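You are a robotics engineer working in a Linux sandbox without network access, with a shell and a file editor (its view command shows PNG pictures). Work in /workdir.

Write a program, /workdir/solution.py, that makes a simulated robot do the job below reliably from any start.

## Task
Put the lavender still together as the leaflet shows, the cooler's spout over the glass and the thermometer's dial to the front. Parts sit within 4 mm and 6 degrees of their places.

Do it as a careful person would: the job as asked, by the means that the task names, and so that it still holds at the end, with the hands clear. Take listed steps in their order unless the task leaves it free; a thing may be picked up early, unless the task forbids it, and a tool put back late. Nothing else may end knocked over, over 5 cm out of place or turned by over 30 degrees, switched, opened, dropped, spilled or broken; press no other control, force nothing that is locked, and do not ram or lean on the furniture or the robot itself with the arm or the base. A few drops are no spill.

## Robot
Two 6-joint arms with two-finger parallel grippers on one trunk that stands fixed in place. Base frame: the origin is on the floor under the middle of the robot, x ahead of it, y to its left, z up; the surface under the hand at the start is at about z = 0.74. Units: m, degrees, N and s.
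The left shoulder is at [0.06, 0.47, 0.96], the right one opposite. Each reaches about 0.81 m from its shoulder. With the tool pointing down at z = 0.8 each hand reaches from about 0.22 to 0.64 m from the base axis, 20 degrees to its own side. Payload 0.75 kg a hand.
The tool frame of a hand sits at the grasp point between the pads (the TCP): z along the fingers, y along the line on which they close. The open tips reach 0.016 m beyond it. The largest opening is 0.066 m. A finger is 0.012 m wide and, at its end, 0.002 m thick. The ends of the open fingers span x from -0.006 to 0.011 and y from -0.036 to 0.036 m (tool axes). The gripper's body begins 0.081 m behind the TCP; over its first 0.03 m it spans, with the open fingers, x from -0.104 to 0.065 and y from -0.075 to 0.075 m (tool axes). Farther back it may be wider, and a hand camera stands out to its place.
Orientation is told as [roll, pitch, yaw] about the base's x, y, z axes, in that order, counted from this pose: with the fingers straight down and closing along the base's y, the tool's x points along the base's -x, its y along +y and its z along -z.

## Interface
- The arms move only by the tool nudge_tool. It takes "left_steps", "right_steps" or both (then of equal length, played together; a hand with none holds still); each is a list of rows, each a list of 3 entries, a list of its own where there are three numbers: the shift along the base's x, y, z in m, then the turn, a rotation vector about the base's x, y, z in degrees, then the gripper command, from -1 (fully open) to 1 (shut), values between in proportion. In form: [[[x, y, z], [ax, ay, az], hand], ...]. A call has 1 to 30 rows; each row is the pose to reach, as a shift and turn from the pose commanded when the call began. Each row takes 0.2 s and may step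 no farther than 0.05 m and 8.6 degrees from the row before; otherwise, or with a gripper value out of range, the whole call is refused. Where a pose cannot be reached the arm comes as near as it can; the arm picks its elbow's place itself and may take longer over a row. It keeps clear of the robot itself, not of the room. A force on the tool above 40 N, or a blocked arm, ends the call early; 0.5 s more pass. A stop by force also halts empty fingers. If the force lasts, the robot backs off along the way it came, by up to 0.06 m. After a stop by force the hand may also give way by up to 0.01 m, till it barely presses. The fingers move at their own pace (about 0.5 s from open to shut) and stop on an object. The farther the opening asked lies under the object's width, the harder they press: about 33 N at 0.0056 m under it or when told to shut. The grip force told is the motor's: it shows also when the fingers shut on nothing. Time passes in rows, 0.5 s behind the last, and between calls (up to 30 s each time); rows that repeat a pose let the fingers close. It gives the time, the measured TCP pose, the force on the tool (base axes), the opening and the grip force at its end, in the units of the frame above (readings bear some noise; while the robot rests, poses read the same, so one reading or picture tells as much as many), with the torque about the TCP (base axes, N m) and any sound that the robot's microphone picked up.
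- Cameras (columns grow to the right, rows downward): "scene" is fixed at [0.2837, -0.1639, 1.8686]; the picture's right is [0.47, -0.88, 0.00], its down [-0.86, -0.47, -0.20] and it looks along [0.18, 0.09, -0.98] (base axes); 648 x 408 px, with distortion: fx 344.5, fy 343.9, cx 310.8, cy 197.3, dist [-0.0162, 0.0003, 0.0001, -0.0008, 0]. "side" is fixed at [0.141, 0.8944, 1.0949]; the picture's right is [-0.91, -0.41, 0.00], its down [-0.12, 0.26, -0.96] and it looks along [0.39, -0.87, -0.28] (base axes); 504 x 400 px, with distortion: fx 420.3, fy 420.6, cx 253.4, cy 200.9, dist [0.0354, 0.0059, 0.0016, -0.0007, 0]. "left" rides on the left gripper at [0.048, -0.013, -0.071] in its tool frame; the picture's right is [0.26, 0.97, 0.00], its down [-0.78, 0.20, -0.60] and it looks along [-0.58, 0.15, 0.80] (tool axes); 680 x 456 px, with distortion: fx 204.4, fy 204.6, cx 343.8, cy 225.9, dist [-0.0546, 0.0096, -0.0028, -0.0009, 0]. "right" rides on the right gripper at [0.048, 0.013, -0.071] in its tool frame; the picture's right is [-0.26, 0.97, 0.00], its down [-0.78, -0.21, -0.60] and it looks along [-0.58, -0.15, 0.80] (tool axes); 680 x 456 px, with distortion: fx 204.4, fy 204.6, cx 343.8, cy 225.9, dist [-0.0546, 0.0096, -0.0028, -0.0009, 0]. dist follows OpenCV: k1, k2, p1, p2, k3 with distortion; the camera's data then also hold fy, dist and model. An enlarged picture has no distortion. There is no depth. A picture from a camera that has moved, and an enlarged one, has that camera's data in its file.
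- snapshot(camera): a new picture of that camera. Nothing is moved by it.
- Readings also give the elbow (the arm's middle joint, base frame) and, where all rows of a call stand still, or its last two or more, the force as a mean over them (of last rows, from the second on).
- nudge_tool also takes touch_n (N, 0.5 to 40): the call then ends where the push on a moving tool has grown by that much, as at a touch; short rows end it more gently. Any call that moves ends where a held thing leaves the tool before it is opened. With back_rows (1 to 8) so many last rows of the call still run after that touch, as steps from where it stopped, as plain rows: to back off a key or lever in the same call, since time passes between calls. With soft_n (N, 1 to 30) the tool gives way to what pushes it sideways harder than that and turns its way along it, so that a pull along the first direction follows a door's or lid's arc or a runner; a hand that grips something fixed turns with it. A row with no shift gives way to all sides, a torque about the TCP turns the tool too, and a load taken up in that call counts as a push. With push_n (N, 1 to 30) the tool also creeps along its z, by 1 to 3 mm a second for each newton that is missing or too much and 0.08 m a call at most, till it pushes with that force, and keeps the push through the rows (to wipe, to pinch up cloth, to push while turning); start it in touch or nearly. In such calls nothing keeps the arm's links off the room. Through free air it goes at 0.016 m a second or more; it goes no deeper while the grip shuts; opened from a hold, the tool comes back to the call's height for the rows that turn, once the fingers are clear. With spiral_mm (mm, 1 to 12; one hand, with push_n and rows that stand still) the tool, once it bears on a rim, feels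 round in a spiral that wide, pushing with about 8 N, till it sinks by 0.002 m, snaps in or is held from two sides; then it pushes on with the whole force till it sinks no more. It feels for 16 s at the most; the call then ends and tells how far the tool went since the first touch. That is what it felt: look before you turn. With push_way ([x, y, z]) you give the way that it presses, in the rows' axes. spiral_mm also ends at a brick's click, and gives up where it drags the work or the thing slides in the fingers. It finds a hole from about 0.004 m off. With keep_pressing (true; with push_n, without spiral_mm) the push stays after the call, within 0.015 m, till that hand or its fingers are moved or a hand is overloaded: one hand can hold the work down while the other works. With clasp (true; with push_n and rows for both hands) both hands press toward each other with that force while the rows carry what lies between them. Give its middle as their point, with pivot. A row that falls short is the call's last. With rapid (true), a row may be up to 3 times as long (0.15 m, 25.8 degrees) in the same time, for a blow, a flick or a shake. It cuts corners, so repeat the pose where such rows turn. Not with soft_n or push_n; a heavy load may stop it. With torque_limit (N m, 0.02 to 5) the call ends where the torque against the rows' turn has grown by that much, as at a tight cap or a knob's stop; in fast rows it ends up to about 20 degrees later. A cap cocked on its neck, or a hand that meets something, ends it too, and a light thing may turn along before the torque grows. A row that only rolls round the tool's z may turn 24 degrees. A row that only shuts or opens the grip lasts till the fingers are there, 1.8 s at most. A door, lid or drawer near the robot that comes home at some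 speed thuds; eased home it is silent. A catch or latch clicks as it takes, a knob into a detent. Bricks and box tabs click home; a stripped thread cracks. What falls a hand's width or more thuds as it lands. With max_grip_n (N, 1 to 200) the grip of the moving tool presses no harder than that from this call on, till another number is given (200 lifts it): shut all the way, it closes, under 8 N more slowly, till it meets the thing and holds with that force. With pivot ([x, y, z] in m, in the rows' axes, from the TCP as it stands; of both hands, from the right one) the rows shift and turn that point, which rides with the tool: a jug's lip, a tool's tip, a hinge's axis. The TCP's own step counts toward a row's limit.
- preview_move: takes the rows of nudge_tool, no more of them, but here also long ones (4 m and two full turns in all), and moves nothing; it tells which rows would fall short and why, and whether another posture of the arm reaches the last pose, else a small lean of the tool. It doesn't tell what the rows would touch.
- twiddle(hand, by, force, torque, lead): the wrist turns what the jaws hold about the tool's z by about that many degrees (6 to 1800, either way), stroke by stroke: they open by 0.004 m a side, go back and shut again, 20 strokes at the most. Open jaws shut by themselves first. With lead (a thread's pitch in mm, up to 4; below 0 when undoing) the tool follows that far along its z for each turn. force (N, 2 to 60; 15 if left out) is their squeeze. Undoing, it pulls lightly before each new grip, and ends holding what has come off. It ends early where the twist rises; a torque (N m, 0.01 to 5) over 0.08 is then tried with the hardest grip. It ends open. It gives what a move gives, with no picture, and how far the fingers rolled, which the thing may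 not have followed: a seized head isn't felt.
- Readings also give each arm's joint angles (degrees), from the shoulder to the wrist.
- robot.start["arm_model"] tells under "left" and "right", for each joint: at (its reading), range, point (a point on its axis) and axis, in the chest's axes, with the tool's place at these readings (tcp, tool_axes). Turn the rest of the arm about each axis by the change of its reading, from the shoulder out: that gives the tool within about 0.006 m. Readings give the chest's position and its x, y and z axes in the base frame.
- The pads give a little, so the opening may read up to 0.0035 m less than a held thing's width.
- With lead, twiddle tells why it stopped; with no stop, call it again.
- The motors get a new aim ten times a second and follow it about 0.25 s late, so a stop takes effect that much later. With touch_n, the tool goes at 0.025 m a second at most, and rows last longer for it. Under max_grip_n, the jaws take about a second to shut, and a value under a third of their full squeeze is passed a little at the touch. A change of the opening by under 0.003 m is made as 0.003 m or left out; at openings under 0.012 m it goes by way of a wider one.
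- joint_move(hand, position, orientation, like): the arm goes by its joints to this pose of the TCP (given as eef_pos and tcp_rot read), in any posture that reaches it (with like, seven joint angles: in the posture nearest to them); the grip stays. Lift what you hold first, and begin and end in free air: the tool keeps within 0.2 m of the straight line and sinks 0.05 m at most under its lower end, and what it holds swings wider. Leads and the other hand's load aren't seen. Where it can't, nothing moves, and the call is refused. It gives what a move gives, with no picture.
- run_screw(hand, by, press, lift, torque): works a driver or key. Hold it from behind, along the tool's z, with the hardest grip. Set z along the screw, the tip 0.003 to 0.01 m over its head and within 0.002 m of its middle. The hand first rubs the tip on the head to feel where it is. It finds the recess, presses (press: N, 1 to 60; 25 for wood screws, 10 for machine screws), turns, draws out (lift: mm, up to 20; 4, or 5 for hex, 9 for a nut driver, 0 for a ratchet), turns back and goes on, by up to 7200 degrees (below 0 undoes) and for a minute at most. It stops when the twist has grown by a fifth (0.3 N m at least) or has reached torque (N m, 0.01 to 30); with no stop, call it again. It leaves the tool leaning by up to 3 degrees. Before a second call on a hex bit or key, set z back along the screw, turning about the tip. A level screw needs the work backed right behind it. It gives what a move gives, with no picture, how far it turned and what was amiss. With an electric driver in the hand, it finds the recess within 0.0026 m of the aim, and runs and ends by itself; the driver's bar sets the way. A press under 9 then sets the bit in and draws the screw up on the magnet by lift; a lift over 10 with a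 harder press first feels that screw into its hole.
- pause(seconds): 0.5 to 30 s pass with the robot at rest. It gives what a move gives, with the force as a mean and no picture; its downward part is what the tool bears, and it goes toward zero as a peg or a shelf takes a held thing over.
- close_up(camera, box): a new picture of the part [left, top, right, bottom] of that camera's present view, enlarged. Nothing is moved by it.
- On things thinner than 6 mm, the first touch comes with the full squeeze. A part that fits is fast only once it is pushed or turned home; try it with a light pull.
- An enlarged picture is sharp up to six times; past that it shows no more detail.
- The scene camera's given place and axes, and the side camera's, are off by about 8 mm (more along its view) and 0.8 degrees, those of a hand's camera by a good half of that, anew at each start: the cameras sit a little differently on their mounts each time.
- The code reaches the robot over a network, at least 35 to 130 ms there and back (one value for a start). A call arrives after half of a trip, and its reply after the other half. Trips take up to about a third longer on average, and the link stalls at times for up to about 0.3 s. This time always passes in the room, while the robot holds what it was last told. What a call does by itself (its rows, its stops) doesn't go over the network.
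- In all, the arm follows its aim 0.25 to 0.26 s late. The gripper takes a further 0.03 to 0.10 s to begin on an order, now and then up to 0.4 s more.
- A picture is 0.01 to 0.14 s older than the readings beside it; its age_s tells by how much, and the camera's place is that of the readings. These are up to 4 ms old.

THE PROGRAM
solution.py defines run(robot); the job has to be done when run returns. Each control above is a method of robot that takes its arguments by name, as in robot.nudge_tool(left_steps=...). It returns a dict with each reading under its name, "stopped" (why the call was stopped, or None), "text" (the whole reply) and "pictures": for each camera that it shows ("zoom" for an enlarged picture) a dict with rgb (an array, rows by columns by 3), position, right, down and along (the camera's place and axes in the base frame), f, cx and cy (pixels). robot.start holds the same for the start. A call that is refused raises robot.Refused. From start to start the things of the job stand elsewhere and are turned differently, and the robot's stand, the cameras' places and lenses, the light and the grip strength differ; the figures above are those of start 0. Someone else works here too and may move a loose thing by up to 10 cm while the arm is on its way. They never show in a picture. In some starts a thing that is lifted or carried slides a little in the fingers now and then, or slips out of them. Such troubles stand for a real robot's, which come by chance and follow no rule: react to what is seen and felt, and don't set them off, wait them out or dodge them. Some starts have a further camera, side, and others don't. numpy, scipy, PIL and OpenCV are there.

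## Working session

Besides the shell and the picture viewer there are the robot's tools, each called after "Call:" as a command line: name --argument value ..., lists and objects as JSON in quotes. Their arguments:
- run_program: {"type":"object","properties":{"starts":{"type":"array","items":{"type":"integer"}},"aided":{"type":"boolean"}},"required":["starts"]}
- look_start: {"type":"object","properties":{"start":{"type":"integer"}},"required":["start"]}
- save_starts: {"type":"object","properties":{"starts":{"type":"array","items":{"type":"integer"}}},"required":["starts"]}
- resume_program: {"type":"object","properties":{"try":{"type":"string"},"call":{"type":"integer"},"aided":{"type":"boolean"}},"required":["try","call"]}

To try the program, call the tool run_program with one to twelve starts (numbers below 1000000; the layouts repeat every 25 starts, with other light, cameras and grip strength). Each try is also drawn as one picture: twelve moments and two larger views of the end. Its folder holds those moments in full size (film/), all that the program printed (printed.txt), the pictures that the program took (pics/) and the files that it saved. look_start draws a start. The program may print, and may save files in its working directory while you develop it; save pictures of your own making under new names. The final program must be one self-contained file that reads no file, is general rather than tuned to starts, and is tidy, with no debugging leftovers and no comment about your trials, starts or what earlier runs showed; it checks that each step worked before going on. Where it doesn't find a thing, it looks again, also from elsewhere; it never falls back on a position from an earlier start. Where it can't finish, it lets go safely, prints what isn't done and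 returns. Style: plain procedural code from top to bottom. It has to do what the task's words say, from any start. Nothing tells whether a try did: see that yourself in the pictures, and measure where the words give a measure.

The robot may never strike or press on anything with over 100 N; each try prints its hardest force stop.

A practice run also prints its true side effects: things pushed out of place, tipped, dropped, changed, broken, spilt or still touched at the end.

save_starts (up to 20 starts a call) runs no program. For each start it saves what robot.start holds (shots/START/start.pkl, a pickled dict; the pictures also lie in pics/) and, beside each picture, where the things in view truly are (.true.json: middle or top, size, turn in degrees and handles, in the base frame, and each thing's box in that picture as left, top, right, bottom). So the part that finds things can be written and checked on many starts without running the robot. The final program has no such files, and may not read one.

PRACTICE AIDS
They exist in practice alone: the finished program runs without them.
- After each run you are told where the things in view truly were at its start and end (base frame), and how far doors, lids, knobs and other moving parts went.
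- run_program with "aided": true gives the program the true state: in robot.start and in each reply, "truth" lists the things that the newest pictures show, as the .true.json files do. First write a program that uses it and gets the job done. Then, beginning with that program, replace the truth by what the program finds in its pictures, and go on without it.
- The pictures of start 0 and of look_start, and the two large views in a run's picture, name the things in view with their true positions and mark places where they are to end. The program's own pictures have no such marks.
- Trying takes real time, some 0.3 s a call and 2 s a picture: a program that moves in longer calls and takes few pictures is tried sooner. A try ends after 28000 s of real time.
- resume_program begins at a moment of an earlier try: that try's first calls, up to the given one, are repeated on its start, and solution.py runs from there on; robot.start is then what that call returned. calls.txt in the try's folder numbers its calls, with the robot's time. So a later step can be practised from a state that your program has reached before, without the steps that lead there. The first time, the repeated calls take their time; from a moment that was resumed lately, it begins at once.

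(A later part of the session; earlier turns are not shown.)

```bash
cd /workdir && cat src/30_match.py src/40_arm.py src/50_belief.py
```

```text
# ---------------------------------------------------------------- matching outlines to a picture

# Clusters of each paint's colours: share, then mean and spread of log(R/G), log(G/B) and log(G).
COLOURS = {
    "copper": [(0.32, 0.53, 0.75, 4.54, 0.06, 0.17, 0.26), (0.3, 0.6, 1.08, 4.27, 0.07, 0.21, 0.24),
               (0.13, 0.89, 1.21, 3.8, 0.16, 0.25, 0.3), (0.17, 0.38, 0.35, 4.93, 0.1, 0.14, 0.3),
               (0.08, 1.17, 0.75, 3.19, 0.2, 0.25, 0.3)],
    "brass": [(0.38, 0.23, 1.13, 4.74, 0.05, 0.25, 0.28), (0.34, 0.26, 1.54, 4.51, 0.05, 0.21, 0.25),
              (0.24, 0.17, 0.6, 5.1, 0.06, 0.2, 0.28), (0.04, 0.48, 1.28, 3.81, 0.11, 0.27, 0.35)],
    "wood": [(0.52, 0.41, 0.69, 4.27, 0.04, 0.14, 0.25), (0.38, 0.44, 0.96, 4.0, 0.04, 0.16, 0.28),
             (0.1, 0.33, 0.37, 4.49, 0.06, 0.12, 0.26)],
    "oak": [(0.58, 0.25, 0.5, 4.9, 0.04, 0.1, 0.25), (0.42, 0.3, 0.82, 4.47, 0.04, 0.19, 0.27)],
    "black": [(0.69, 0.08, 0.15, 3.04, 0.13, 0.18, 0.38), (0.31, 0.02, 0.01, 3.7, 0.08, 0.09, 0.5)],
    "steel": [(1, 0, 0, 4.9, 0.035, 0.04, 0.3)],
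    "lavender": [(0.58, 0.18, -0.52, 4.23, 0.06, 0.15, 0.3), (0.42, 0.28, -0.76, 3.74, 0.08, 0.12, 0.3)],
    "glass": [(0.75, -0.15, -0.04, 4.82, 0.07, 0.05, 0.3), (0.25, -0.32, -0.1, 4.81, 0.08, 0.05, 0.3)],
    "blue": [(1, -0.4, -0.4, 4.6, 0.2, 0.2, 0.4)],
    "white": [(1, 0.01, 0.01, 5.3, 0.04, 0.04, 0.25)],
    "marble": [(1, 0, 0, 5.2, 0.035, 0.04, 0.32)],
    "other": [(0.8, 0, 0.1, 4.6, 0.5, 0.5, 0.8), (0.2, -0.86, 0.29, 4.54, 0.32, 0.09, 0.3)],
}


def colour_features(rgb):
    logs = np.log(rgb + 10.0)
    return np.stack([logs[..., 0] - logs[..., 1], logs[..., 1] - logs[..., 2], logs[..., 1]], -1)


def colour_table(cast_of_light):
    """How likely each of 64^3 colours is for each paint; the last row is for an unknown background."""
    levels = np.arange(2, 256, 4, dtype=np.float32)
    rgb = np.stack(np.meshgrid(levels, levels, levels, indexing="ij"), -1).reshape(-1, 3)
    clipped = np.clip((rgb.min(1, keepdims=True) - 225) / 25, 0, 1)
    features = colour_features(rgb) - np.r_[cast_of_light, 0] * (1 - clipped)
    table = np.full((len(PAINTS) + 1, len(rgb)), 1e-4, np.float32)
    for row, paint in zip(table, PAINTS):
        for share, *numbers in COLOURS[paint]:
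            mean, spread = np.reshape(numbers, (2, 3))
            row += share / spread.prod() * (1 + (((features - mean) / spread) ** 2).sum(1) / 12) ** -7.5
    table[-1] = sum(share * table[PAINTS.index(paint)] for paint, share in
                    (("marble", 0.5), ("other", 0.4), ("black", 0.1)))
    return table


def colour_cast(picture):
    """The tint of the grey and white surfaces in a picture."""
    rgb = cv2.blur(picture["rgb"], (5, 5))[::3, ::3].reshape(-1, 3)
    features = colour_features(rgb[(rgb.max(1) < 245) & (rgb.min(1) > 90)])[:, :2]
    tint = np.zeros(2)
    for width in (0.25, 0.15, 0.08, 0.05):
        near = features[np.linalg.norm(features - tint, axis=1) < width]
        tint = np.median(near, 0) if len(near) > 50 else tint
    return tint


def colour_index(rgb):
    rgb = np.clip(rgb, 0, 255).astype(np.int32) >> 2
    return rgb[..., 0] << 12 | rgb[..., 1] << 6 | rgb[..., 2]


def prepare(picture, table):
    smooth = cv2.GaussianBlur(picture["rgb"].astype(np.float32), (0, 0), 0.7)
    return dict(picture, smooth=smooth, table=table, maps={})


def paint_map(picture, paint, blur):
    """For each pixel, the chance that it shows this paint rather than another or the background."""
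    if (paint, blur) not in picture["maps"]:
        colours = picture["table"][:, colour_index(picture["smooth"])]
        rivals = colours[-1] + 0.25 * (colours[:PAINTS.index("white")].sum(0) - colours[paint]).clip(0)
        picture["maps"][paint, blur] = cv2.GaussianBlur(colours[paint] / (colours[paint] + rivals), (0, 0), blur)
    return picture["maps"][paint, blur]


def contrast(picture, lines, places, blur):
    """How much more of its paint an outline has inside than outside at each trial (places: points x trials x 2)."""
    places, scores = places.astype(np.float32), 0
    for paint in np.unique(lines["paint"]):
        rows = lines["paint"] == paint
        step = ((1 + blur) * lines["normal"][rows, None]).astype(np.float32)
        within, beyond = (cv2.remap(paint_map(picture, paint, blur), places[rows] + side * step, None,
                                    cv2.INTER_LINEAR, borderMode=cv2.BORDER_REPLICATE) for side in (-1, 1))
        scores += (within - beyond).sum(0)
    return scores / len(places)


def telling_points(lines, count):
    """An even sample of the outline points that have another paint behind them."""
    pick = np.flatnonzero(lines["paint"] != lines["behind"])
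    return pick[np.unique(np.linspace(0, len(pick) - 1, count).astype(int))] if len(pick) else pick


def edge_choices(picture, lines, reach):
    """The three likeliest edges across each outline point: their offsets in pixels and their weights."""
    steps = np.arange(-reach - 3, reach + 4, dtype=float)
    tangent = lines["normal"][:, None, ::-1] * (1, -1)
    places = lines["pixel"][:, None] + steps[:, None] * lines["normal"][:, None]
    colours = sum(cv2.remap(picture["smooth"], (places + shift * tangent).astype(np.float32), None,
                            cv2.INTER_LINEAR, borderMode=cv2.BORDER_REPLICATE) for shift in (-1.5, 0, 1.5)) / 3
    change = colours[:, 2:] - colours[:, :-2]
    grey = change.mean(-1, keepdims=True)
    strength = np.sqrt(grey[..., 0] ** 2 + 2.5 * ((change - grey) ** 2).sum(-1))
    index = colour_index(colours)
    table = picture["table"]
    own = table[lines["paint"][:, None], index]
    other = table[lines["behind"][:, None], index]
    stray = 0.1 * table[PAINTS.index("black")][index] * (lines["behind"] >= 0)[:, None]
    total = own + other + stray + 0.01
    own, other = 0.03 + own / total, 0.03 + (other + stray) / total
    fit = np.maximum(own[:, 1:-5], own[:, :-6]) * np.maximum(other[:, 5:-1], other[:, 6:])
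    before, middle, after = strength[:, 1:-3], strength[:, 2:-2], strength[:, 3:-1]
    peak = (middle >= before) & (middle > after) & inside(picture, places[:, 3:-3], 2)
    weight = peak * fit * middle ** 2 / (middle ** 2 + 18.0 ** 2)
    offset = steps[3:-3] + 0.5 * (before - after) / np.minimum(before + after - 2 * middle, -1e-6)
    best = np.argsort(-weight * np.exp(-0.5 * (steps[3:-3] / reach) ** 2), axis=1)[:, :3]
    return np.take_along_axis(offset, best, 1).clip(-reach, reach), np.take_along_axis(weight, best, 1)


def assign(offsets, weights, expected, width):
    """For each point, the edge offset that it most likely belongs to, and how far that is to be trusted."""
    chance = weights * np.exp(-0.5 * ((offsets - expected[:, None]) / width[:, None]) ** 2)
    total = chance.sum(1)
    return (chance * offsets).sum(1) / np.maximum(total, 1e-30), total / (total + 0.12)


def wrenches(lines):
    """How many pixels each point moves outward per unit of a shift and of a turn about the base origin."""
    return np.c_[lines["push"], np.cross(lines["point"], lines["push"])]


def rough_match(picture, lines, twists):
    """Searches for the change (in standard deviations; twists: points x 6 x n) that best fits the colours."""
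    pick, count = telling_points(lines, 250), twists.shape[2]
    if len(pick) < 8:
        return np.zeros(count)
    camera, random = lines["camera"], np.random.default_rng(0)
    lines = {key: lines[key][pick] for key in ("point", "normal", "paint", "pixel")}
    shifts = twists[pick, :3] + np.cross(twists[pick, 3:], lines["point"][:, :, None], axis=1)
    local = apply(inverse(camera), lines["point"])[:, None] + 1e-3 * shifts.transpose(0, 2, 1) @ camera[:3, :3]
    flow = (project(picture, local) - lines["pixel"][:, None]) / 1e-3
    size = np.sqrt((flow ** 2).sum((1, 2)).mean())
    elite, root = np.zeros((1, count)), np.eye(count) * 1.3
    for stage, tries in enumerate((2500, 800, 600, 500, 400)):
        blur = float(np.clip(np.round(size * 0.25 / 1.7 ** stage), 1, 6))
        trials = elite[random.integers(len(elite), size=tries)] + random.standard_normal((tries, count)) @ root
        trials[:len(elite)] = elite
        scores = contrast(picture, lines, lines["pixel"][:, None] + trials @ flow, blur)
        elite = trials[np.argsort(0.0025 * (trials ** 2).sum(1) - scores)[:25]]
        values, axes = np.linalg.eigh(np.cov(elite.T).reshape(count, count) * 0.5 + root.T @ root * 0.03)
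        root = (axes * np.sqrt(values)).T
    return elite[0]


# ---------------------------------------------------------------- the arms

HANDS = ("left", "right")
SHOULDER = {"left": np.array([0.06, 0.47, 0.96]), "right": np.array([0.06, -0.47, 0.96])}
UPPER_ARM, FOREARM, WRIST = np.array([0.06, 0, 0.3]), 0.3, 0.1997
POINTING_DOWN = np.diag([-1.0, 1.0, -1.0])
LOWEST = np.array([-100, -60, 24, -170, 12, -170]) * DEG
HIGHEST = np.array([100, 70, 160, 170, 120, 170]) * DEG
SAG = np.array([0, 2.0, 1.3, 2.3, 1.3, 0]) * DEG
SAG_PER_NEWTON = np.array([0, 0.4, 0.3, 1.0, 1.0, 1.0]) * DEG
STICKING = np.array([0.14, 0.09, 0.42, 0.14, 0.2, 0.11]) * DEG
STICKING_WITH_LEVER = np.array([0, 1.25, 0, 0, 0, 0]) * DEG


def aimed(azimuth, tilt):
    """Axes of a tool that closes level and is raised by tilt from straight down toward azimuth."""
    return about("z", azimuth) @ about("y", -tilt) @ POINTING_DOWN


def linkage(hand, joints):
    """The tool's pose, and each joint's axis and a point on it."""
    q1, q2, q3, q4, q5, q6 = np.moveaxis(joints, -1, 0)
    swing = about("z", q1)
    forearm = swing @ about("y", q2 + q3)
    rolled = forearm @ about("z", q4)
    tool = rolled @ about("y", q5) @ about("z", q6)
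    elbow = SHOULDER[hand] + swing @ about("y", q2) @ UPPER_ARM
    wrist = elbow + FOREARM * forearm[..., 2]
    shoulder = np.broadcast_to(SHOULDER[hand], elbow.shape)
    axes = np.stack([swing[..., 2], swing[..., 1], swing[..., 1], forearm[..., 2], rolled[..., 1], tool[..., 2]], -2)
    points = np.stack([shoulder, shoulder, elbow, wrist, wrist, wrist], -2)
    return frame(wrist + WRIST * tool[..., 2], tool), axes, points


def joints_for(hand, pose):
    wrist = pose[..., :3, 3] - WRIST * pose[..., :3, 2] - SHOULDER[hand]
    span, upper = np.linalg.norm(wrist, axis=-1), np.linalg.norm(UPPER_ARM)
    q1 = np.arctan2(wrist[..., 1], wrist[..., 0])
    lean = np.arccos(wrist[..., 2] / span)
    q2 = lean - np.arccos(np.clip((upper ** 2 + span ** 2 - FOREARM ** 2) / (2 * upper * span), -1, 1))
    q2 = q2 - np.arctan2(UPPER_ARM[0], UPPER_ARM[2])
    pitch = lean + np.arccos(np.clip((FOREARM ** 2 + span ** 2 - upper ** 2) / (2 * FOREARM * span), -1, 1))
    rest = about("y", -pitch) @ about("z", -q1) @ pose[..., :3, :3]
    return np.stack([q1, q2, pitch - q2, np.arctan2(rest[..., 1, 2], rest[..., 0, 2]),
                     np.arccos(np.clip(rest[..., 2, 2], -1, 1)), np.arctan2(rest[..., 2, 1], -rest[..., 2, 0])], -1)


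def give_of(hand, joints, load):
    """How far each joint sags below its command, and how far friction lets it stay from there."""
    tool, axes, points = linkage(hand, joints)
    lever = (np.cross(tool[..., None, :3, 3] - points, (0, 0, -1)) * axes).sum(-1)
    return (SAG + load * SAG_PER_NEWTON) * lever, STICKING + STICKING_WITH_LEVER * np.abs(lever)


# Balls (x, y, z, radius in mm, tool axes) that fill the right gripper's body and one of its shut fingers.
BODY_BALLS = np.array([(x, y, -92, 16) for x in (-7, 7) for y in range(-62, 63, 31)]
                      + [(x, y, z, 24) for x in (-90, -55, -20, -2) for y in (-6, 6) for z in (-127,)]
                      + [(52, 13, -85, 17), (30, 8, -92, 11), (0, 0, -160, 35), (0, 0, -200, 38)], float)
FINGER_BALLS = np.array([(x, y, z, r) for xs, y, z, r in [
    ((2.5, 7.5), 1.5, 13, 3), ((0, 8), 3, 5, 3.5), ((-3, 9), 5, -5, 5), ((-5, 11), 8, -17, 6.5),
    ((-8, 11), 12, -30, 8.5), ((-12, 17), 15, -46, 11), ((-6, 10), 16, -65, 12)] for x in xs], float)


def hand_balls(hand, width):
    """Balls in tool axes that fill a gripper, the fingers' first."""
    finger = FINGER_BALLS * MM + (0, width / 2, 0, 0)
    return np.r_[finger, finger * (1, -1, 1, 1), BODY_BALLS * MM * (1, 1 if hand == "right" else -1, 1, 1)]


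def arm_balls(hand, joints):
    """Balls in the base frame that fill the upper arm and the forearm."""
    shoulder, elbow, wrist = (linkage(hand, joints)[2][..., k, None, :] for k in (0, 2, 3))
    parts = np.linspace(0, 1, 7)[:, None]
    centres = np.concatenate([shoulder + parts * (elbow - shoulder), elbow + parts * (wrist - elbow)], -2)
    radii = np.r_[np.full(7, 0.065), np.linspace(0.05, 0.035, 7)]
    return np.concatenate([centres, np.broadcast_to(radii[:, None], centres.shape[:-1] + (1,))], -1)


# ---------------------------------------------------------------- what is believed about the room

MESHES = {name: build_mesh(pieces) for name, pieces in SHAPES.items()}
FINGER_MESHES = {side: build_mesh(finger_shape(side)) for side in (-1, 1)}
CLOUDS = {name: surface_points(mesh) for name, mesh in MESHES.items()}
ROUND = ("burner", "glass", "pedestal", "column", "sieve", "dome")
MOUNTS = {"left": frame((0.048, -0.013, -0.0705), turn(np.array([-31.17, -24.0, 72.44]) * DEG)),
          "right": frame((0.048, 0.013, -0.0705), turn(np.array([-25.71, -33.37, 100.8]) * DEG))}
LINKS = ("base", "joints", "flange", "tool", "camera")
BLOCKS = [f"{hand} {link}" for hand in HANDS for link in LINKS] + ["scene camera", "side camera"] + list(SHAPES)
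SLOT = {block: slice(6 * k, 6 * k + 6) for k, block in enumerate(BLOCKS)}
UNKNOWNS = 6 * len(BLOCKS)


def spread(shift, angle):
    """Six standard deviations from millimetres and degrees."""
    return np.r_[np.broadcast_to(shift, 3) * MM, np.broadcast_to(angle, 3) * DEG]


SHAKE = spread(0.5, 0.09)


def first_belief(pictures):
    """Each frame's pose in its parent's, and one covariance of all their errors."""
    belief = {"value": {}, "parent": {}, "cov": np.zeros((UNKNOWNS, UNKNOWNS)), "joints": {}, "width": {}}
    for hand in HANDS:
        parent = None
        for link, value, deviation in zip(LINKS, (
                frame(SHOULDER[hand]), np.zeros(6), frame((-0.0006, 0, -0.0018)), frame(), MOUNTS[hand]), (
                spread((4, 4, 2), (0.25, 0.3, 0.7)), np.array([0.05, 0.6, 0.6, 2.3, 2.3, 0.05]) * DEG,
                spread((0.8, 0.8, 1.1), (0.25, 0.25, 2.6)), SHAKE, spread((3, 3, 6), 0.45))):
            belief = with_frame(belief, f"{hand} {link}", value, deviation, parent)
            parent = f"{hand} {link}"
    for camera in {"scene", "side"} & set(pictures):
        belief = with_frame(belief, camera + " camera", camera_pose(pictures[camera]), spread((8, 8, 16), 0.8))
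    return belief


def with_frame(belief, block, value, deviation, parent=None):
    """The belief with all that it held about this frame replaced."""
    cov = belief["cov"].copy()
    cov[SLOT[block]] = cov[:, SLOT[block]] = 0
    cov[SLOT[block], SLOT[block]] = np.diag(deviation ** 2)
    return dict(belief, cov=cov, value={**belief["value"], block: value}, parent={**belief["parent"], block: parent})


def without(belief, *names):
    return dict(belief, value={block: value for block, value in belief["value"].items() if block not in names})


def middle_of(name, pose):
    return apply(pose, (CLOUDS[name].min(0) + CLOUDS[name].max(0)) / 2)


def things_in(belief):
    return [name for name in SHAPES if name in belief["value"]]


def traced(belief, block):
    """A frame's pose in the base frame, and its twist about the base origin per unit of each unknown."""
    if block is None:
        return np.eye(4), np.zeros((6, UNKNOWNS))
    pose, twists = traced(belief, belief["parent"][block])
    hand, _, link = block.partition(" ")
    if link == "joints":
        base = pose @ frame(-SHOULDER[hand])
        tool, axes, points = linkage(hand, belief["joints"][hand] + belief["value"][block])
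        axes = axes @ base[:3, :3].T
        twists[:, SLOT[block]] = np.c_[np.cross(apply(base, points), axes), axes].T
        return base @ tool, twists
    pose = pose @ belief["value"][block]
    twists[:, SLOT[block]] = twist_about(pose)
    return pose, twists


def pose_of(belief, block):
    return traced(belief, block)[0]


def tool_at(belief, hand, joints):
    """The tool's true poses at these joint readings."""
    base, offsets, flange, shake = (belief["value"][f"{hand} {link}"] for link in LINKS[:4])
    return base @ frame(-SHOULDER[hand]) @ linkage(hand, joints + offsets)[0] @ flange @ shake


def joints_to_reach(belief, hand, poses):
    """The joint readings at which the tool truly has these poses."""
    base, offsets, flange, shake = (belief["value"][f"{hand} {link}"] for link in LINKS[:4])
    return joints_for(hand, frame(SHOULDER[hand]) @ inverse(base) @ poses @ inverse(flange @ shake)) - offsets


def corrected(belief, change):
    return dict(belief, value={
        block: value + change[SLOT[block]] if value.ndim == 1 else moved(value, change[SLOT[block]])
        for block, value in belief["value"].items()})


def loosened(belief, block, deviation, pivot=None):
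    """The belief after a frame may have shifted and turned by this much, in the axes of the pivot's pose."""
    lever = np.eye(6) if pivot is None else twist_about(inverse(pose_of(belief, block)) @ pivot)
    noise = lever * deviation
    if block in ROUND:
        noise[5] = 0
    cov = belief["cov"].copy()
    cov[SLOT[block], SLOT[block]] += noise @ noise.T
    return dict(belief, cov=cov)


def fastened(belief, name, parent):
    """The belief that this thing from now on moves with that frame."""
    (pose, twists), (carrier, carrier_twists) = traced(belief, name), traced(belief, parent)
    mixing = np.eye(UNKNOWNS)
    mixing[SLOT[name]] = twist_about(inverse(pose)) @ (twists - carrier_twists)
    return dict(belief, cov=mixing @ belief["cov"] @ mixing.T, parent={**belief["parent"], name: parent},
                value={**belief["value"], name: inverse(carrier) @ pose})


def after_move(belief, hand, joints, width):
    """The belief with an arm's new readings; the play in its joints is forgotten as it moves."""
    way = np.abs(joints - belief["joints"].get(hand, joints)).max()
    belief = dict(belief, joints={**belief["joints"], hand: joints}, width={**belief["width"], hand: width})
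    if way < 0.05 * DEG:
        return belief
    block, kept = hand + " tool", 0.95 * np.exp(-way / (15 * DEG))
    shake, cov = belief["value"][block], belief["cov"].copy()
    cov[SLOT[block]] *= kept
    cov[:, SLOT[block]] *= kept
    cov[SLOT[block], SLOT[block]] += np.diag(SHAKE ** 2 * (1 - kept ** 2))
    shake = frame(kept * shake[:3, 3], turn(kept * turn_of(shake[:3, :3])))
    return dict(belief, cov=cov, value={**belief["value"], block: shake})


# ---------------------------------------------------------------- learning from a picture

def hidden_by_arms(belief, camera_name, origin, points):
    balls = []
    for hand in HANDS:
        if hand != camera_name:
            body = hand_balls(hand, 0)[2 * len(FINGER_BALLS):]
            balls += [arm_balls(hand, belief["joints"][hand]),
                      np.c_[apply(pose_of(belief, hand + " tool"), body[:, :3]), body[:, 3]]]
    balls = np.concatenate(balls)
    centres, rays = balls[:, :3] - origin, points - origin
    along = np.clip(unit(rays) @ centres.T, 0, np.linalg.norm(rays, axis=1)[:, None])
    return ((centres ** 2).sum(1) - 2 * along * (unit(rays) @ centres.T) + along ** 2 < balls[:, 3] ** 2).any(1)


def expected_lines(belief, picture, names, spacing=5.0):
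    """The outline points expected in a picture, each with its twist against the camera per unknown."""
    camera, camera_twists = traced(belief, picture["camera"] + " camera")
    scene, twists = {}, {}
    for name in things_in(belief):
        pose, twists[name] = traced(belief, name)
        scene[name] = MESHES[name], pose
    for hand in HANDS:
        tool, tool_twists = traced(belief, hand + " tool")
        for side, mesh in FINGER_MESHES.items():
            finger = f"{hand} finger {side}"
            scene[finger] = mesh, tool @ frame((0, side * (belief["width"][hand] / 2 - 0.0003), 0))
            twists[finger] = tool_twists
    lines = outline(picture, camera, scene, names, spacing)
    if lines is None:
        return None
    keep = ~hidden_by_arms(belief, picture["camera"], camera[:3, 3], lines["point"])
    lines = {key: value[keep] for key, value in lines.items()}
    lines["body"] = np.array([names.index(name) for name in lines["name"]], int)
    return dict(lines, camera=camera, twists=np.array([twists[name] - camera_twists for name in names])) \
        if keep.sum() > 5 else None


def root_of(cov):
    values, axes = np.linalg.eigh(cov)
    return axes[:, values > 1e-14] * np.sqrt(values[values > 1e-14])


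def slopes_of(lines, root):
    """How many pixels each outline point moves outward per standard deviation of each unknown."""
    slopes, forces = np.zeros((len(lines["body"]), root.shape[1])), wrenches(lines)
    for body, twists in enumerate(lines["twists"]):
        slopes[lines["body"] == body] = forces[lines["body"] == body] @ (twists @ root)
    return slopes


def fitted(belief, picture, names):
    """The belief after the named outlines are laid on the picture's edges; also each one's size and fit."""
    lines = expected_lines(belief, picture, names)
    if lines is None:
        return belief, {}
    root = root_of(belief["cov"])
    state = np.zeros(root.shape[1])
    slopes = slopes_of(lines, root)
    doubt = np.median(np.linalg.norm(slopes, axis=1))
    if doubt > 2.5:
        main = np.linalg.eigh(slopes.T @ slopes)[1][:, ::-1][:, :6]
        twists = (lines["twists"] @ (root @ main))[lines["body"]]
        state = main @ rough_match(picture, lines, twists)
    for slack in (1, 0.5, 0.2, 0) if doubt > 2.5 else (1, 0.4, 0):
        if state.any():
            lines = expected_lines(corrected(belief, root @ state), picture, names)
            if lines is None:
                return belief, {}
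            slopes = slopes_of(lines, root)
        blur = np.hypot(0.8, 0.35 * MM * lines["scale"])
        width = np.hypot(blur, slack * np.clip(1.5 * np.linalg.norm(slopes, axis=1), 1, 4.5))
        offsets, weights = edge_choices(picture, lines, int(np.clip(2.2 * width.max(), 4, 12)))
        counts = np.bincount(lines["body"], minlength=len(names))
        share = np.minimum(1, 50 / counts[lines["body"]])
        step = np.zeros(len(state))
        for _ in range(3):
            aims, trust = assign(offsets, weights, slopes @ step, width)
            weighted = slopes.T * (trust * share / width ** 2)
            information = np.eye(len(state)) + weighted @ slopes
            step = np.linalg.solve(information, weighted @ aims - state)
        state = state + step
    belief = dict(corrected(belief, root @ state), cov=root @ np.linalg.solve(information, root.T))
    telling = [(lines["body"] == body) & (lines["paint"] != lines["behind"]) for body in range(len(names))]
    return belief, {name: (rows.sum(), trust[rows].mean()) for name, rows in zip(names, telling) if rows.any()}


# ---------------------------------------------------------------- finding things

WORK_AREA = np.array([(0.2, -0.68), (0.88, 0.68)])
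ALIKE_TURNS = {"pot": 2, "stove": 6}


def best_places(belief, picture, name, attitudes):
    """Poses at which this thing, resting in one of these attitudes, best fits the picture's colours."""
    camera, mesh = pose_of(belief, picture["camera"] + " camera"), MESHES[name]
    cell = np.clip(0.15 * (camera[2, 3] - TABLE), 0.08, 0.16)
    steps = np.arange(-cell / 2, cell / 2, 0.006)
    shifts = np.stack(np.meshgrid(steps, steps, 0), -1).reshape(-1, 3)
    main_paint = np.bincount(mesh["paints"], mesh["areas"] * (mesh["paints"] != PAINTS.index("steel"))).argmax()
    found = []
    for x in np.arange(WORK_AREA[0, 0] + cell / 2, WORK_AREA[1, 0], cell):
        for y in np.arange(WORK_AREA[0, 1] + cell / 2, WORK_AREA[1, 1], cell):
            local = apply(inverse(camera), shifts * 1.5 + (x, y, TABLE + 0.03))
            pixels = project(picture, local)[local[:, 2] > 0.05]
            columns, rows = pixels[inside(picture, pixels)].astype(int).T
            if paint_map(picture, main_paint, 2.0)[rows, columns].max(initial=0) < 0.3:
                continue
            for attitude in attitudes:
                pose = frame((x, y, TABLE)) @ attitude
                lines = outline(picture, camera, {name: (mesh, pose)}, [name], 3.0, -150)
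                if lines is None or len(telling_points(lines, 80)) < 8:
                    continue
                lines = {key: value[telling_points(lines, 80)] for key, value in lines.items()}
                places = project(picture, apply(inverse(camera), lines["point"])[:, None] + shifts @ camera[:3, :3])
                blur = float(np.clip(np.round(0.003 * np.median(lines["scale"])), 1, 6))
                scores = contrast(picture, lines, places, blur)
                for _ in range(2):
                    best = scores.argmax()
                    found.append((scores[best], frame(shifts[best]) @ pose))
                    scores[np.linalg.norm(shifts - shifts[best], axis=1) < 0.03] = -1
    return [(score, pose) for score, pose in sorted(found, key=lambda entry: -entry[0]) if score > 0.08]


def overlaps(belief, name, pose):
    """Whether a thing at this pose would stand in another."""
    points = apply(pose, CLOUDS[name])
    for other in things_in(belief):
        local = apply(inverse(pose_of(belief, other)), points)
        low, high = CLOUDS[other].min(0), CLOUDS[other].max(0)
        if other != name and ((local > low) & (local < high - (0, 0, 0.004))).all(1).mean() > 0.3:
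            return True
    return False


def with_sighting(belief, picture, name, pose):
    """The belief with a thing added where this camera sees it, so as wrongly placed as the camera is."""
    belief = with_frame(belief, name, pose, np.zeros(6))
    slack = spread((5, 5, 0.1), (0.05, 0.05, 4)) if pose[2, 2] > 0.99 else spread((5, 5, 1.5), (4, 4, 8))
    belief = loosened(belief, name, slack, frame(middle_of(name, pose)))
    camera, twists = traced(belief, picture["camera"] + " camera")
    ray, drift = pose[:3, 3] - camera[:3, 3], twists[:3] + np.cross(twists[3:].T, pose[:3, 3]).T
    mixing = np.eye(UNKNOWNS)
    mixing[SLOT[name]] += np.r_[pose[:3, :3].T @ (drift - np.outer(ray / ray[2], drift[2])),
                                np.outer(pose[2, :3], twists[5]) * (name not in ROUND)]
    return dict(belief, cov=mixing @ belief["cov"] @ mixing.T)


def best_turned(belief, picture, name):
    """The belief with a nearly round thing turned about its axis to where its small features fit best."""
    best, best_belief = -np.inf, belief
    for angle in np.arange(0, 360 / ALIKE_TURNS.get(name, 1), 6) * DEG:
        trial = with_turn(belief, name, angle)
        lines = expected_lines(trial, picture, [name], 2.5)
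        if lines is None:
            continue
        width = np.hypot(1, 1.2 * MM * lines["scale"])
        trust = assign(*edge_choices(picture, lines, 6), np.zeros(len(width)), width)[1]
        if (trust - 0.3).sum() > best:
            best, best_belief = (trust - 0.3).sum(), trial
    return best_belief


def with_turn(belief, name, angle):
    turned = frame(axes=about("z", angle))
    mixing = np.eye(UNKNOWNS)
    mixing[SLOT[name], SLOT[name]] = twist_about(inverse(turned))
    return dict(belief, cov=mixing @ belief["cov"] @ mixing.T,
                value={**belief["value"], name: belief["value"][name] @ turned})
```

```bash
cd /workdir && cat src/60_plan.py src/70_move.py
```

```text
# ---------------------------------------------------------------- choosing grasps and ways

UP = np.array([0.0, 0.0, 1.0])
PAD = np.array([4, 0, 5]) * MM
GRIP_AXES = {"z": np.eye(3), "y": about("x", -np.pi / 2), "x": about("y", -np.pi / 2), "faces": about("z", np.pi / 2)}

# Where a part is held: a point (mm) and the axis through it, how far from that the pads meet, the width between
# them and the opening to come with (mm), and the least, best and most tilt of the tool from the axis (degrees).
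Grip = namedtuple("Grip", "centre axis offset width opening tilts")
GRIPS = {
    "burner": [Grip((0, 0, 19), "z", 0, 49.6, 66, (0, 30, 70))],
    "glass": [Grip((0, 0, 35), "z", 0, 44, 64, (0, 30, 70))],
    "stove": [Grip((0, 0, 50), "z", 45.2, 3.6, 22, (-30, 10, 30))],
    "pedestal": [Grip((0, 0, 61), "z", 0, 56, 66, (0, 30, 70))],
    "pot": [Grip((0, 0, 81), "z", 0, 56, 66, (0, 30, 70))],
    "bucket": [Grip((0, 0, 73), "z", 42.7, 2.3, 22, (-30, 10, 30))],
    "column": [Grip((0, 0, 35), "z", 0, 55.6, 66, (0, 30, 70))],
    "coil": [Grip((0, 0, 96), "z", 0, 22, 42, (0, 30, 70))],
    "sieve": [Grip((0, 0, 53), "z", 0, 11.8, 32, (0, 40, 80))],
    "dome": [Grip((0, 0, 79), "z", 0, 22, 42, (0, 40, 70))],
    "pipe": [Grip((0, -72, 137.3), "y", 0, 11.8, 32, (40, 90, 140))],
    "dial": [Grip((0, 0, 60), "faces", 0, 12.4, 30, (0, 45, 90)), Grip((-1, 0, 60.8), "x", 0, 31.8, 46, (0, 30, 90))],
    "rest": [Grip((0, 0, 84), "z", 0, 32, 52, (0, 35, 70))],
}

# A pose at which a part is taken or left, what it stands on there, and the lifts (mm) from which it goes in and
# at which it is clear of all.
Stop = namedtuple("Stop", "pose support entry clear")
Move = namedtuple("Move", "cost hand grip grasp start goal")


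def grasps_of(grip):
    """Tool poses in a part's frame (azimuths x other choices) and what speaks against each."""
    least, best, most = grip.tilts
    tilts, flips = (grid.ravel() for grid in np.meshgrid(np.arange(least, most + 1, 5 + 5 * (most > 90)), (0, 180)))
    azimuths = np.arange(0, 360, 180 if grip.axis == "faces" else 10)
    axes = GRIP_AXES[grip.axis] @ aimed(azimuths[:, None] * DEG, tilts * DEG)
    pads = np.array(grip.centre) * MM + grip.offset * MM * axes[..., 1]
    axes = axes @ about("z", flips * DEG)
    return frame(pads - axes @ PAD, axes), ((tilts - best) / 45) ** 2


def way_out(tool):
    """The way in which open fingers leave a part: as nearly upward as their plane allows."""
    closing = tool[..., :3, 1]
    return unit(UP - closing * closing[..., 2:] - 0.3 * tool[..., :3, 2])


def shifted(pose, shift):
    return frame(shift) @ pose


def balls_at(poses, balls):
    centres = apply(poses, balls[:, :3])
    return np.concatenate([centres, np.broadcast_to(balls[:, 3:], centres.shape[:-1] + (1,))], -1)


def with_load(belief, name):
    """A thing and what stands on it and goes with it."""
    return [other for other in things_in(belief) if name and name in (other, belief["parent"][other])]


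def cloud_of(belief, names, axes=np.eye(4)):
    """The points of these things, in the given frame."""
    return np.concatenate([apply(inverse(axes) @ pose_of(belief, name), CLOUDS[name]) for name in names])


def room_without(job, name):
    """What there is to keep clear of."""
    belief = job["belief"]
    others = [other for other in things_in(belief) if other not in with_load(belief, name)]
    return cKDTree(cloud_of(belief, others) if others else np.zeros((1, 3)), 64), job["leaflet"]


def gaps(room, balls, floor=TABLE):
    """How far each ball is from the things, the table, the leaning leaflet and the robot's own stand."""
    tree, leaflet = room
    x, y, z, radius = np.moveaxis(balls, -1, 0)
    return np.min([tree.query(balls[..., :3], eps=0.1, distance_upper_bound=0.095)[0], z - floor,
                   np.max([leaflet + 0.3 * (z - TABLE) - x, 0.05 - y, z - TABLE - 0.35], 0),
                   np.maximum(x - 0.2, z - 0.83),
                   np.maximum(np.hypot(x - 0.06, np.abs(y) - 0.47) - 0.1, z - 1.03)], 0) - radius


def strain(joints):
    """A cost that grows toward the ends of the joints' useful ranges."""
    margin = np.minimum(joints - LOWEST, HIGHEST - joints) / DEG
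    cost = 2 * np.exp(-np.abs(margin) / 10).sum(-1) + 0.25 * (joints[..., 3] ** 2 + 0.5 * joints[..., 5] ** 2)
    return np.where((margin > 0).all(-1), cost, np.inf)


def crowding(gap, least, enough):
    return np.where(gap > least, 4 * np.clip((enough - gap) / (enough - least), 0, 1) ** 2, np.inf)


def station_cost(job, hand, room, tools, opening, lift):
    """What speaks against working at these tool poses, coming by way_out and lifting straight up."""
    stations = np.stack([tools] + [shifted(tools, way_out(tools) * back) for back in (0.02, 0.045)]
                        + [shifted(tools, UP * lift)], -3)
    joints = joints_to_reach(job["belief"], hand, stations)
    cost = strain(joints).max(-1)
    cost[np.abs(joints - joints[..., :1, :]).max((-1, -2)) > 60 * DEG] = np.inf
    open_to = np.isfinite(cost)
    gap = gaps(room, balls_at(stations[open_to], hand_balls(hand, opening))).min(-2)
    fingers = 2 * len(FINGER_BALLS)
    cost[open_to] += crowding(gap[:, :fingers].min(-1), -0.001, 0.012) + crowding(gap[:, fingers:].min(-1), 0.007, 0.03)
    return cost


def self_cost(cloud, grip, grasps):
    """What speaks against these grasps on account of the part's own shape."""
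    balls, fingers = hand_balls("right", grip.opening * MM), 2 * len(FINGER_BALLS)
    balls = np.r_[balls, balls[fingers:] * (1, -1, 1, 1)]
    centres = apply(grasps.reshape(-1, 4, 4), balls[:, :3])
    gap = cKDTree(cloud).query(centres, distance_upper_bound=0.06)[0] - balls[:, 3]
    cost = crowding(gap[:, :fingers].min(1), 0.0005, 0.003) + crowding(gap[:, fingers:].min(1), 0.005, 0.015)
    return cost.reshape(grasps.shape[:2])


def grasp_costs(job, name, stops):
    """For each grip and hand: the grasps, and what speaks against each of them at each stop."""
    belief, room = job["belief"], room_without(job, name)
    cloud = cloud_of(belief, with_load(belief, name), pose_of(belief, name))
    for grip in GRIPS[name]:
        grasps, cost = grasps_of(grip)
        cost = (cost + self_cost(cloud, grip, grasps)) / 2
        alike = 1 if grip.axis != "z" else len(grasps) if name in ROUND else ALIKE_TURNS.get(name, 1)
        for hand in HANDS:
            yield hand, grip, grasps, alike, np.array([
                cost + station_cost(job, hand, room, stop.pose @ grasps, grip.opening * MM, stop.clear * MM + 0.01)
                for stop in stops])


def moves_between(job, name, start, goal):
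    """The hands and grasps that take a part from start to goal, or to a pose that looks the same; the best first."""
    moves = []
    for hand, grip, grasps, alike, (taking, giving) in grasp_costs(job, name, (start, goal)):
        for steps in range(0, len(grasps), len(grasps) // alike):
            end = goal.pose @ frame(axes=about("z", 2 * np.pi * steps / len(grasps)))
            twist = np.linalg.norm(turn_of(end[:3, :3] @ start.pose[:3, :3].T))
            total = (taking + np.roll(giving, -steps, 0)).ravel() + 0.3 * twist ** 2
            moves += [Move(total[k], hand, grip, grasps.reshape(-1, 4, 4)[k], start, goal._replace(pose=end))
                      for k in np.argsort(total)[:12] if np.isfinite(total[k])]
    return sorted(moves, key=lambda move: move.cost)


def joint_lines(hand, start, end, detour, count=33):
    """Two ways between joint readings, with a detour up, inward and outward round the shoulder.

    One turns the tool evenly, the other the wrist's joints.
    """
    parts = np.linspace(0, 1, count)[:, None]
    eased = 0.5 - 0.5 * np.cos(np.pi * parts)
    tools, _, points = linkage(hand, np.array([start, end]))
    wrists = points[:, 3] - SHOULDER[hand]
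    ends = np.c_[wrists[:, 2], np.hypot(wrists[:, 0], wrists[:, 1]), np.arctan2(wrists[:, 1], wrists[:, 0])]
    detour = np.multiply(detour, (1, -1, 2.5 if hand == "left" else -2.5))
    height, radius, swing = (ends[0] + eased * (ends[1] - ends[0]) + np.sin(np.pi * parts) * detour).T
    wrists = SHOULDER[hand] + np.c_[radius * np.cos(swing), radius * np.sin(swing), height]
    axes = turn(eased * turn_of(tools[1, :3, :3] @ tools[0, :3, :3].T)) @ tools[0, :3, :3]
    even = joints_for(hand, frame(wrists + WRIST * axes[..., 2], axes))
    return even, np.c_[even[:, :3], start[3:] + eased * (end[3:] - start[3:])]


def best_way(job, hand, start, end, name=None, grasp=None):
    """Joint readings along a clear way between these two, with the named thing held by this grasp; or None."""
    belief, room, balls = job["belief"], room_without(job, name), hand_balls(hand, job["opening"][hand])
    if name:
        points = cloud_of(belief, with_load(belief, name), pose_of(belief, name) @ grasp)
        points = points[np.unique(np.floor(points / 0.014), axis=0, return_index=True)[1]]
        balls = np.r_[balls, np.c_[points, np.full(len(points), 0.004)]]
    lifts = (0,) if name == "rest" else (0, 0.03, 0.06, 0.1, 0.15, 0.2, 0.27)
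    best, best_cost = None, np.inf
    for detour in sorted(product(lifts, (0, 0.05, 0.11, 0.16, 0.21), (0, 0.07, 0.14)), key=sum):
        for joints in joint_lines(hand, start, end, detour) if 4 * sum(detour) < best_cost else ():
            beyond = np.maximum(LOWEST - joints, joints - HIGHEST).max(-1)
            steps, tools = np.abs(np.diff(joints, axis=0)), tool_at(belief, hand, joints)
            ups = (tools @ inverse(grasp))[:, 2, :3] if name else np.zeros((2, 3))
            tipping = np.linalg.norm(ups - ups[0], axis=1).max()
            cost = 4 * sum(detour) + 0.2 * steps.sum() + 8 * tipping
            if beyond.max() > max(beyond[0], beyond[-1], 0) + 0.01 or steps.max() > 20 * DEG or cost >= best_cost:
                continue
            moving = np.concatenate([balls_at(tools, balls), arm_balls(hand, joints)[:, 7:]], 1)
            gap, height = gaps(room, moving, 0).min(1), (moving[..., 2] - moving[..., 3]).min(1) - TABLE
            away = [np.linalg.norm(tools[:, :3, 3] - tools[k, :3, 3], axis=1) for k in (0, -1)]
            wanted = np.minimum(0.045, np.minimum(gap[0] + 0.35 * away[0], gap[-1] + 0.35 * away[1]))
            cost += 150 * (wanted - gap).max()
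            clear = (gap > np.minimum(0.012, wanted - 0.004)) & (height > min(height[0], height[-1], 0.04) - 0.004)
            if clear.all() and cost < best_cost:
                best, best_cost = joints, cost
    return best


# ---------------------------------------------------------------- moving the arms

FULL_OPENING = 0.066


class Mishap(Exception):
    """A step did not go as planned."""


def take_in(job, reply):
    for hand in HANDS:
        axes = Rotation.from_euler("xyz", reply[hand + "_tcp_rot"], degrees=True).as_matrix() @ POINTING_DOWN
        joints = joints_for(hand, frame(reply[hand + "_eef_pos"], axes))
        job["belief"] = after_move(job["belief"], hand, joints, reply[hand + "_width"])


def resting_command(job, hand, joints):
    """The command under which the soft joints rest at these readings, and the friction's reach around it."""
    sag, band = give_of(hand, joints, job["load"][hand])
    return joints - sag + job["trim"][hand], band


def jump(job, hand, joints):
    """Goes by the robot's own joint move, which also sets the pose that later rows count from."""
    job["command"][hand] = resting_command(job, hand, joints)[0]
    tool = linkage(hand, job["command"][hand])[0]
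    angles = Rotation.from_matrix(tool[:3, :3] @ POINTING_DOWN).as_euler("xyz", degrees=True)
    take_in(job, job["robot"].joint_move(hand=hand, position=tool[:3, 3].tolist(), orientation=angles.tolist(),
                                         like=np.insert(joints / DEG, 2, 0).tolist()))


def stride(hand, joints):
    """The length of each step between joint values, a turn counting as the way of a point 0.3 m out."""
    tools = linkage(hand, joints)[0]
    turns = turn_of(tools[1:, :3, :3] @ tools[:-1, :3, :3].transpose(0, 2, 1))
    return np.maximum(np.linalg.norm(np.diff(tools[:, :3, 3], axis=0), axis=1), 0.3 * np.linalg.norm(turns, axis=1))


def holds(job, hand):
    """Whether the fingers are still as far apart as when they took hold."""
    return job["belief"]["width"][hand] > max(0.5 * job["grip width"], job["grip width"] - 0.005)


def play(job, hand, commands, **options):
    """Sends joint commands as rows, with more rows between where a step would be too long."""
    commands = np.r_[[job["command"][hand]], commands]
    rows = np.concatenate([np.linspace(commands[k], commands[k + 1], 2 + int(length / 0.04))[1:]
                           for k, length in enumerate(stride(hand, commands))])
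    grip = 1 - 2 * job["opening"][hand] / FULL_OPENING
    for batch in np.array_split(rows, -(-len(rows) // 30)):
        start = linkage(hand, job["command"][hand])[0]
        steps = [[(tool[:3, 3] - start[:3, 3]).tolist(), (turn_of(tool[:3, :3] @ start[:3, :3].T) / DEG).tolist(), grip]
                 for tool in linkage(hand, batch)[0]]
        reply = job["robot"].nudge_tool(**{hand + "_steps": steps}, **options)
        job["command"][hand] = batch[-1]
        take_in(job, reply)
        if reply["stopped"]:
            jump(job, hand, job["belief"]["joints"][hand])
            raise Mishap(f"the {hand} arm was {reply['stopped']}")
        if job["held"][hand] and not holds(job, hand):
            raise Mishap(f"the {job['held'][hand]} slipped out of the fingers")


def follow(job, hand, way, pace):
    """Goes along joint readings, easing in and out, and leads each joint by its friction."""
    lengths = np.r_[0, np.cumsum(stride(hand, way) + 1e-9)]
    marks = lengths[-1] * (0.5 - 0.5 * np.cos(np.linspace(0, np.pi, 3 + int(1.57 * lengths[-1] / pace))))
    joints = np.stack([np.interp(marks, lengths, column) for column in way.T], 1)
    heading = np.tanh((joints - joints[np.maximum(np.arange(len(joints)) - 3, 0)]) / (0.15 * DEG))
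    resting, band = resting_command(job, hand, joints)
    leading = resting + 0.95 * band * heading
    play(job, hand, np.r_[leading[1:], leading[-1:], leading[-1:], resting[-1:]])


def glide(job, hand, goal, pace=0.008):
    """Moves the tool along a straight line."""
    start, parts = pose_of(job["belief"], hand + " tool"), np.linspace(0, 1, 9)[:, None]
    axes = turn(parts * turn_of(goal[:3, :3] @ start[:3, :3].T)) @ start[:3, :3]
    way = joints_to_reach(job["belief"], hand, frame(start[:3, 3] + parts * (goal[:3, 3] - start[:3, 3]), axes))
    if (np.maximum(LOWEST - way, way - HIGHEST) > 8 * DEG).any() or np.abs(np.diff(way, axis=0)).max() > 30 * DEG:
        raise Mishap(f"the {hand} arm cannot go straight there")
    follow(job, hand, way, pace)


def travel(job, hand, joints):
    """Goes by a clear way to these joint readings."""
    belief, name = job["belief"], job["held"][hand]
    way = best_way(job, hand, belief["joints"][hand], joints, name, inverse(belief["value"][name]) if name else None)
    if way is None:
        raise Mishap(f"the {hand} arm has no clear way")
    follow(job, hand, way, 0.028 if name else 0.038)


def miss_of(job, hand, goal, points):
    """How far these points of the tool are from where they should be: sideways, and too high."""
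    miss = apply(pose_of(job["belief"], hand + " tool"), points) - apply(goal, points)
    return np.linalg.norm(miss[:, :2], axis=1).max(), miss[np.abs(miss[:, 2]).argmax(), 2]


def settle(job, hand, goal, points, sideways, upright, tries=6):
    """Coaxes the sticking joints till these points of the tool are in place; tells whether they are."""
    for attempt in range(tries + 1):
        aside, above = miss_of(job, hand, goal, points)
        there = aside < sideways * (1 + 0.1 * attempt) and abs(above) < upright * (1 + 0.1 * attempt)
        if there or attempt == tries:
            return there
        target = joints_to_reach(job["belief"], hand, goal)
        error = target - job["belief"]["joints"][hand]
        job["trim"][hand] = np.clip(job["trim"][hand] + 0.3 * error, -1.5 * DEG, 1.5 * DEG)
        resting, band = resting_command(job, hand, target)
        push = resting + np.clip(4.5 * error, -0.85 * band, 0.85 * band)
        play(job, hand, [push, push, resting])


def set_opening(job, hand, opening, **options):
    job["opening"][hand] = opening
    play(job, hand, [job["command"][hand]] * 5, **options)


def parked_joints(hand):
    """Over the robot's own stand, out of the scene camera's view of the table."""
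    inward = -1 if hand == "left" else 1
    return joints_for(hand, frame(SHOULDER[hand] + (0.02, 0.29 * inward, 0.05), aimed(86 * DEG * inward, 0)))


def park(job, hand):
    if np.abs(job["belief"]["joints"][hand] - parked_joints(hand)).max() > 5 * DEG:
        travel(job, hand, parked_joints(hand))
```

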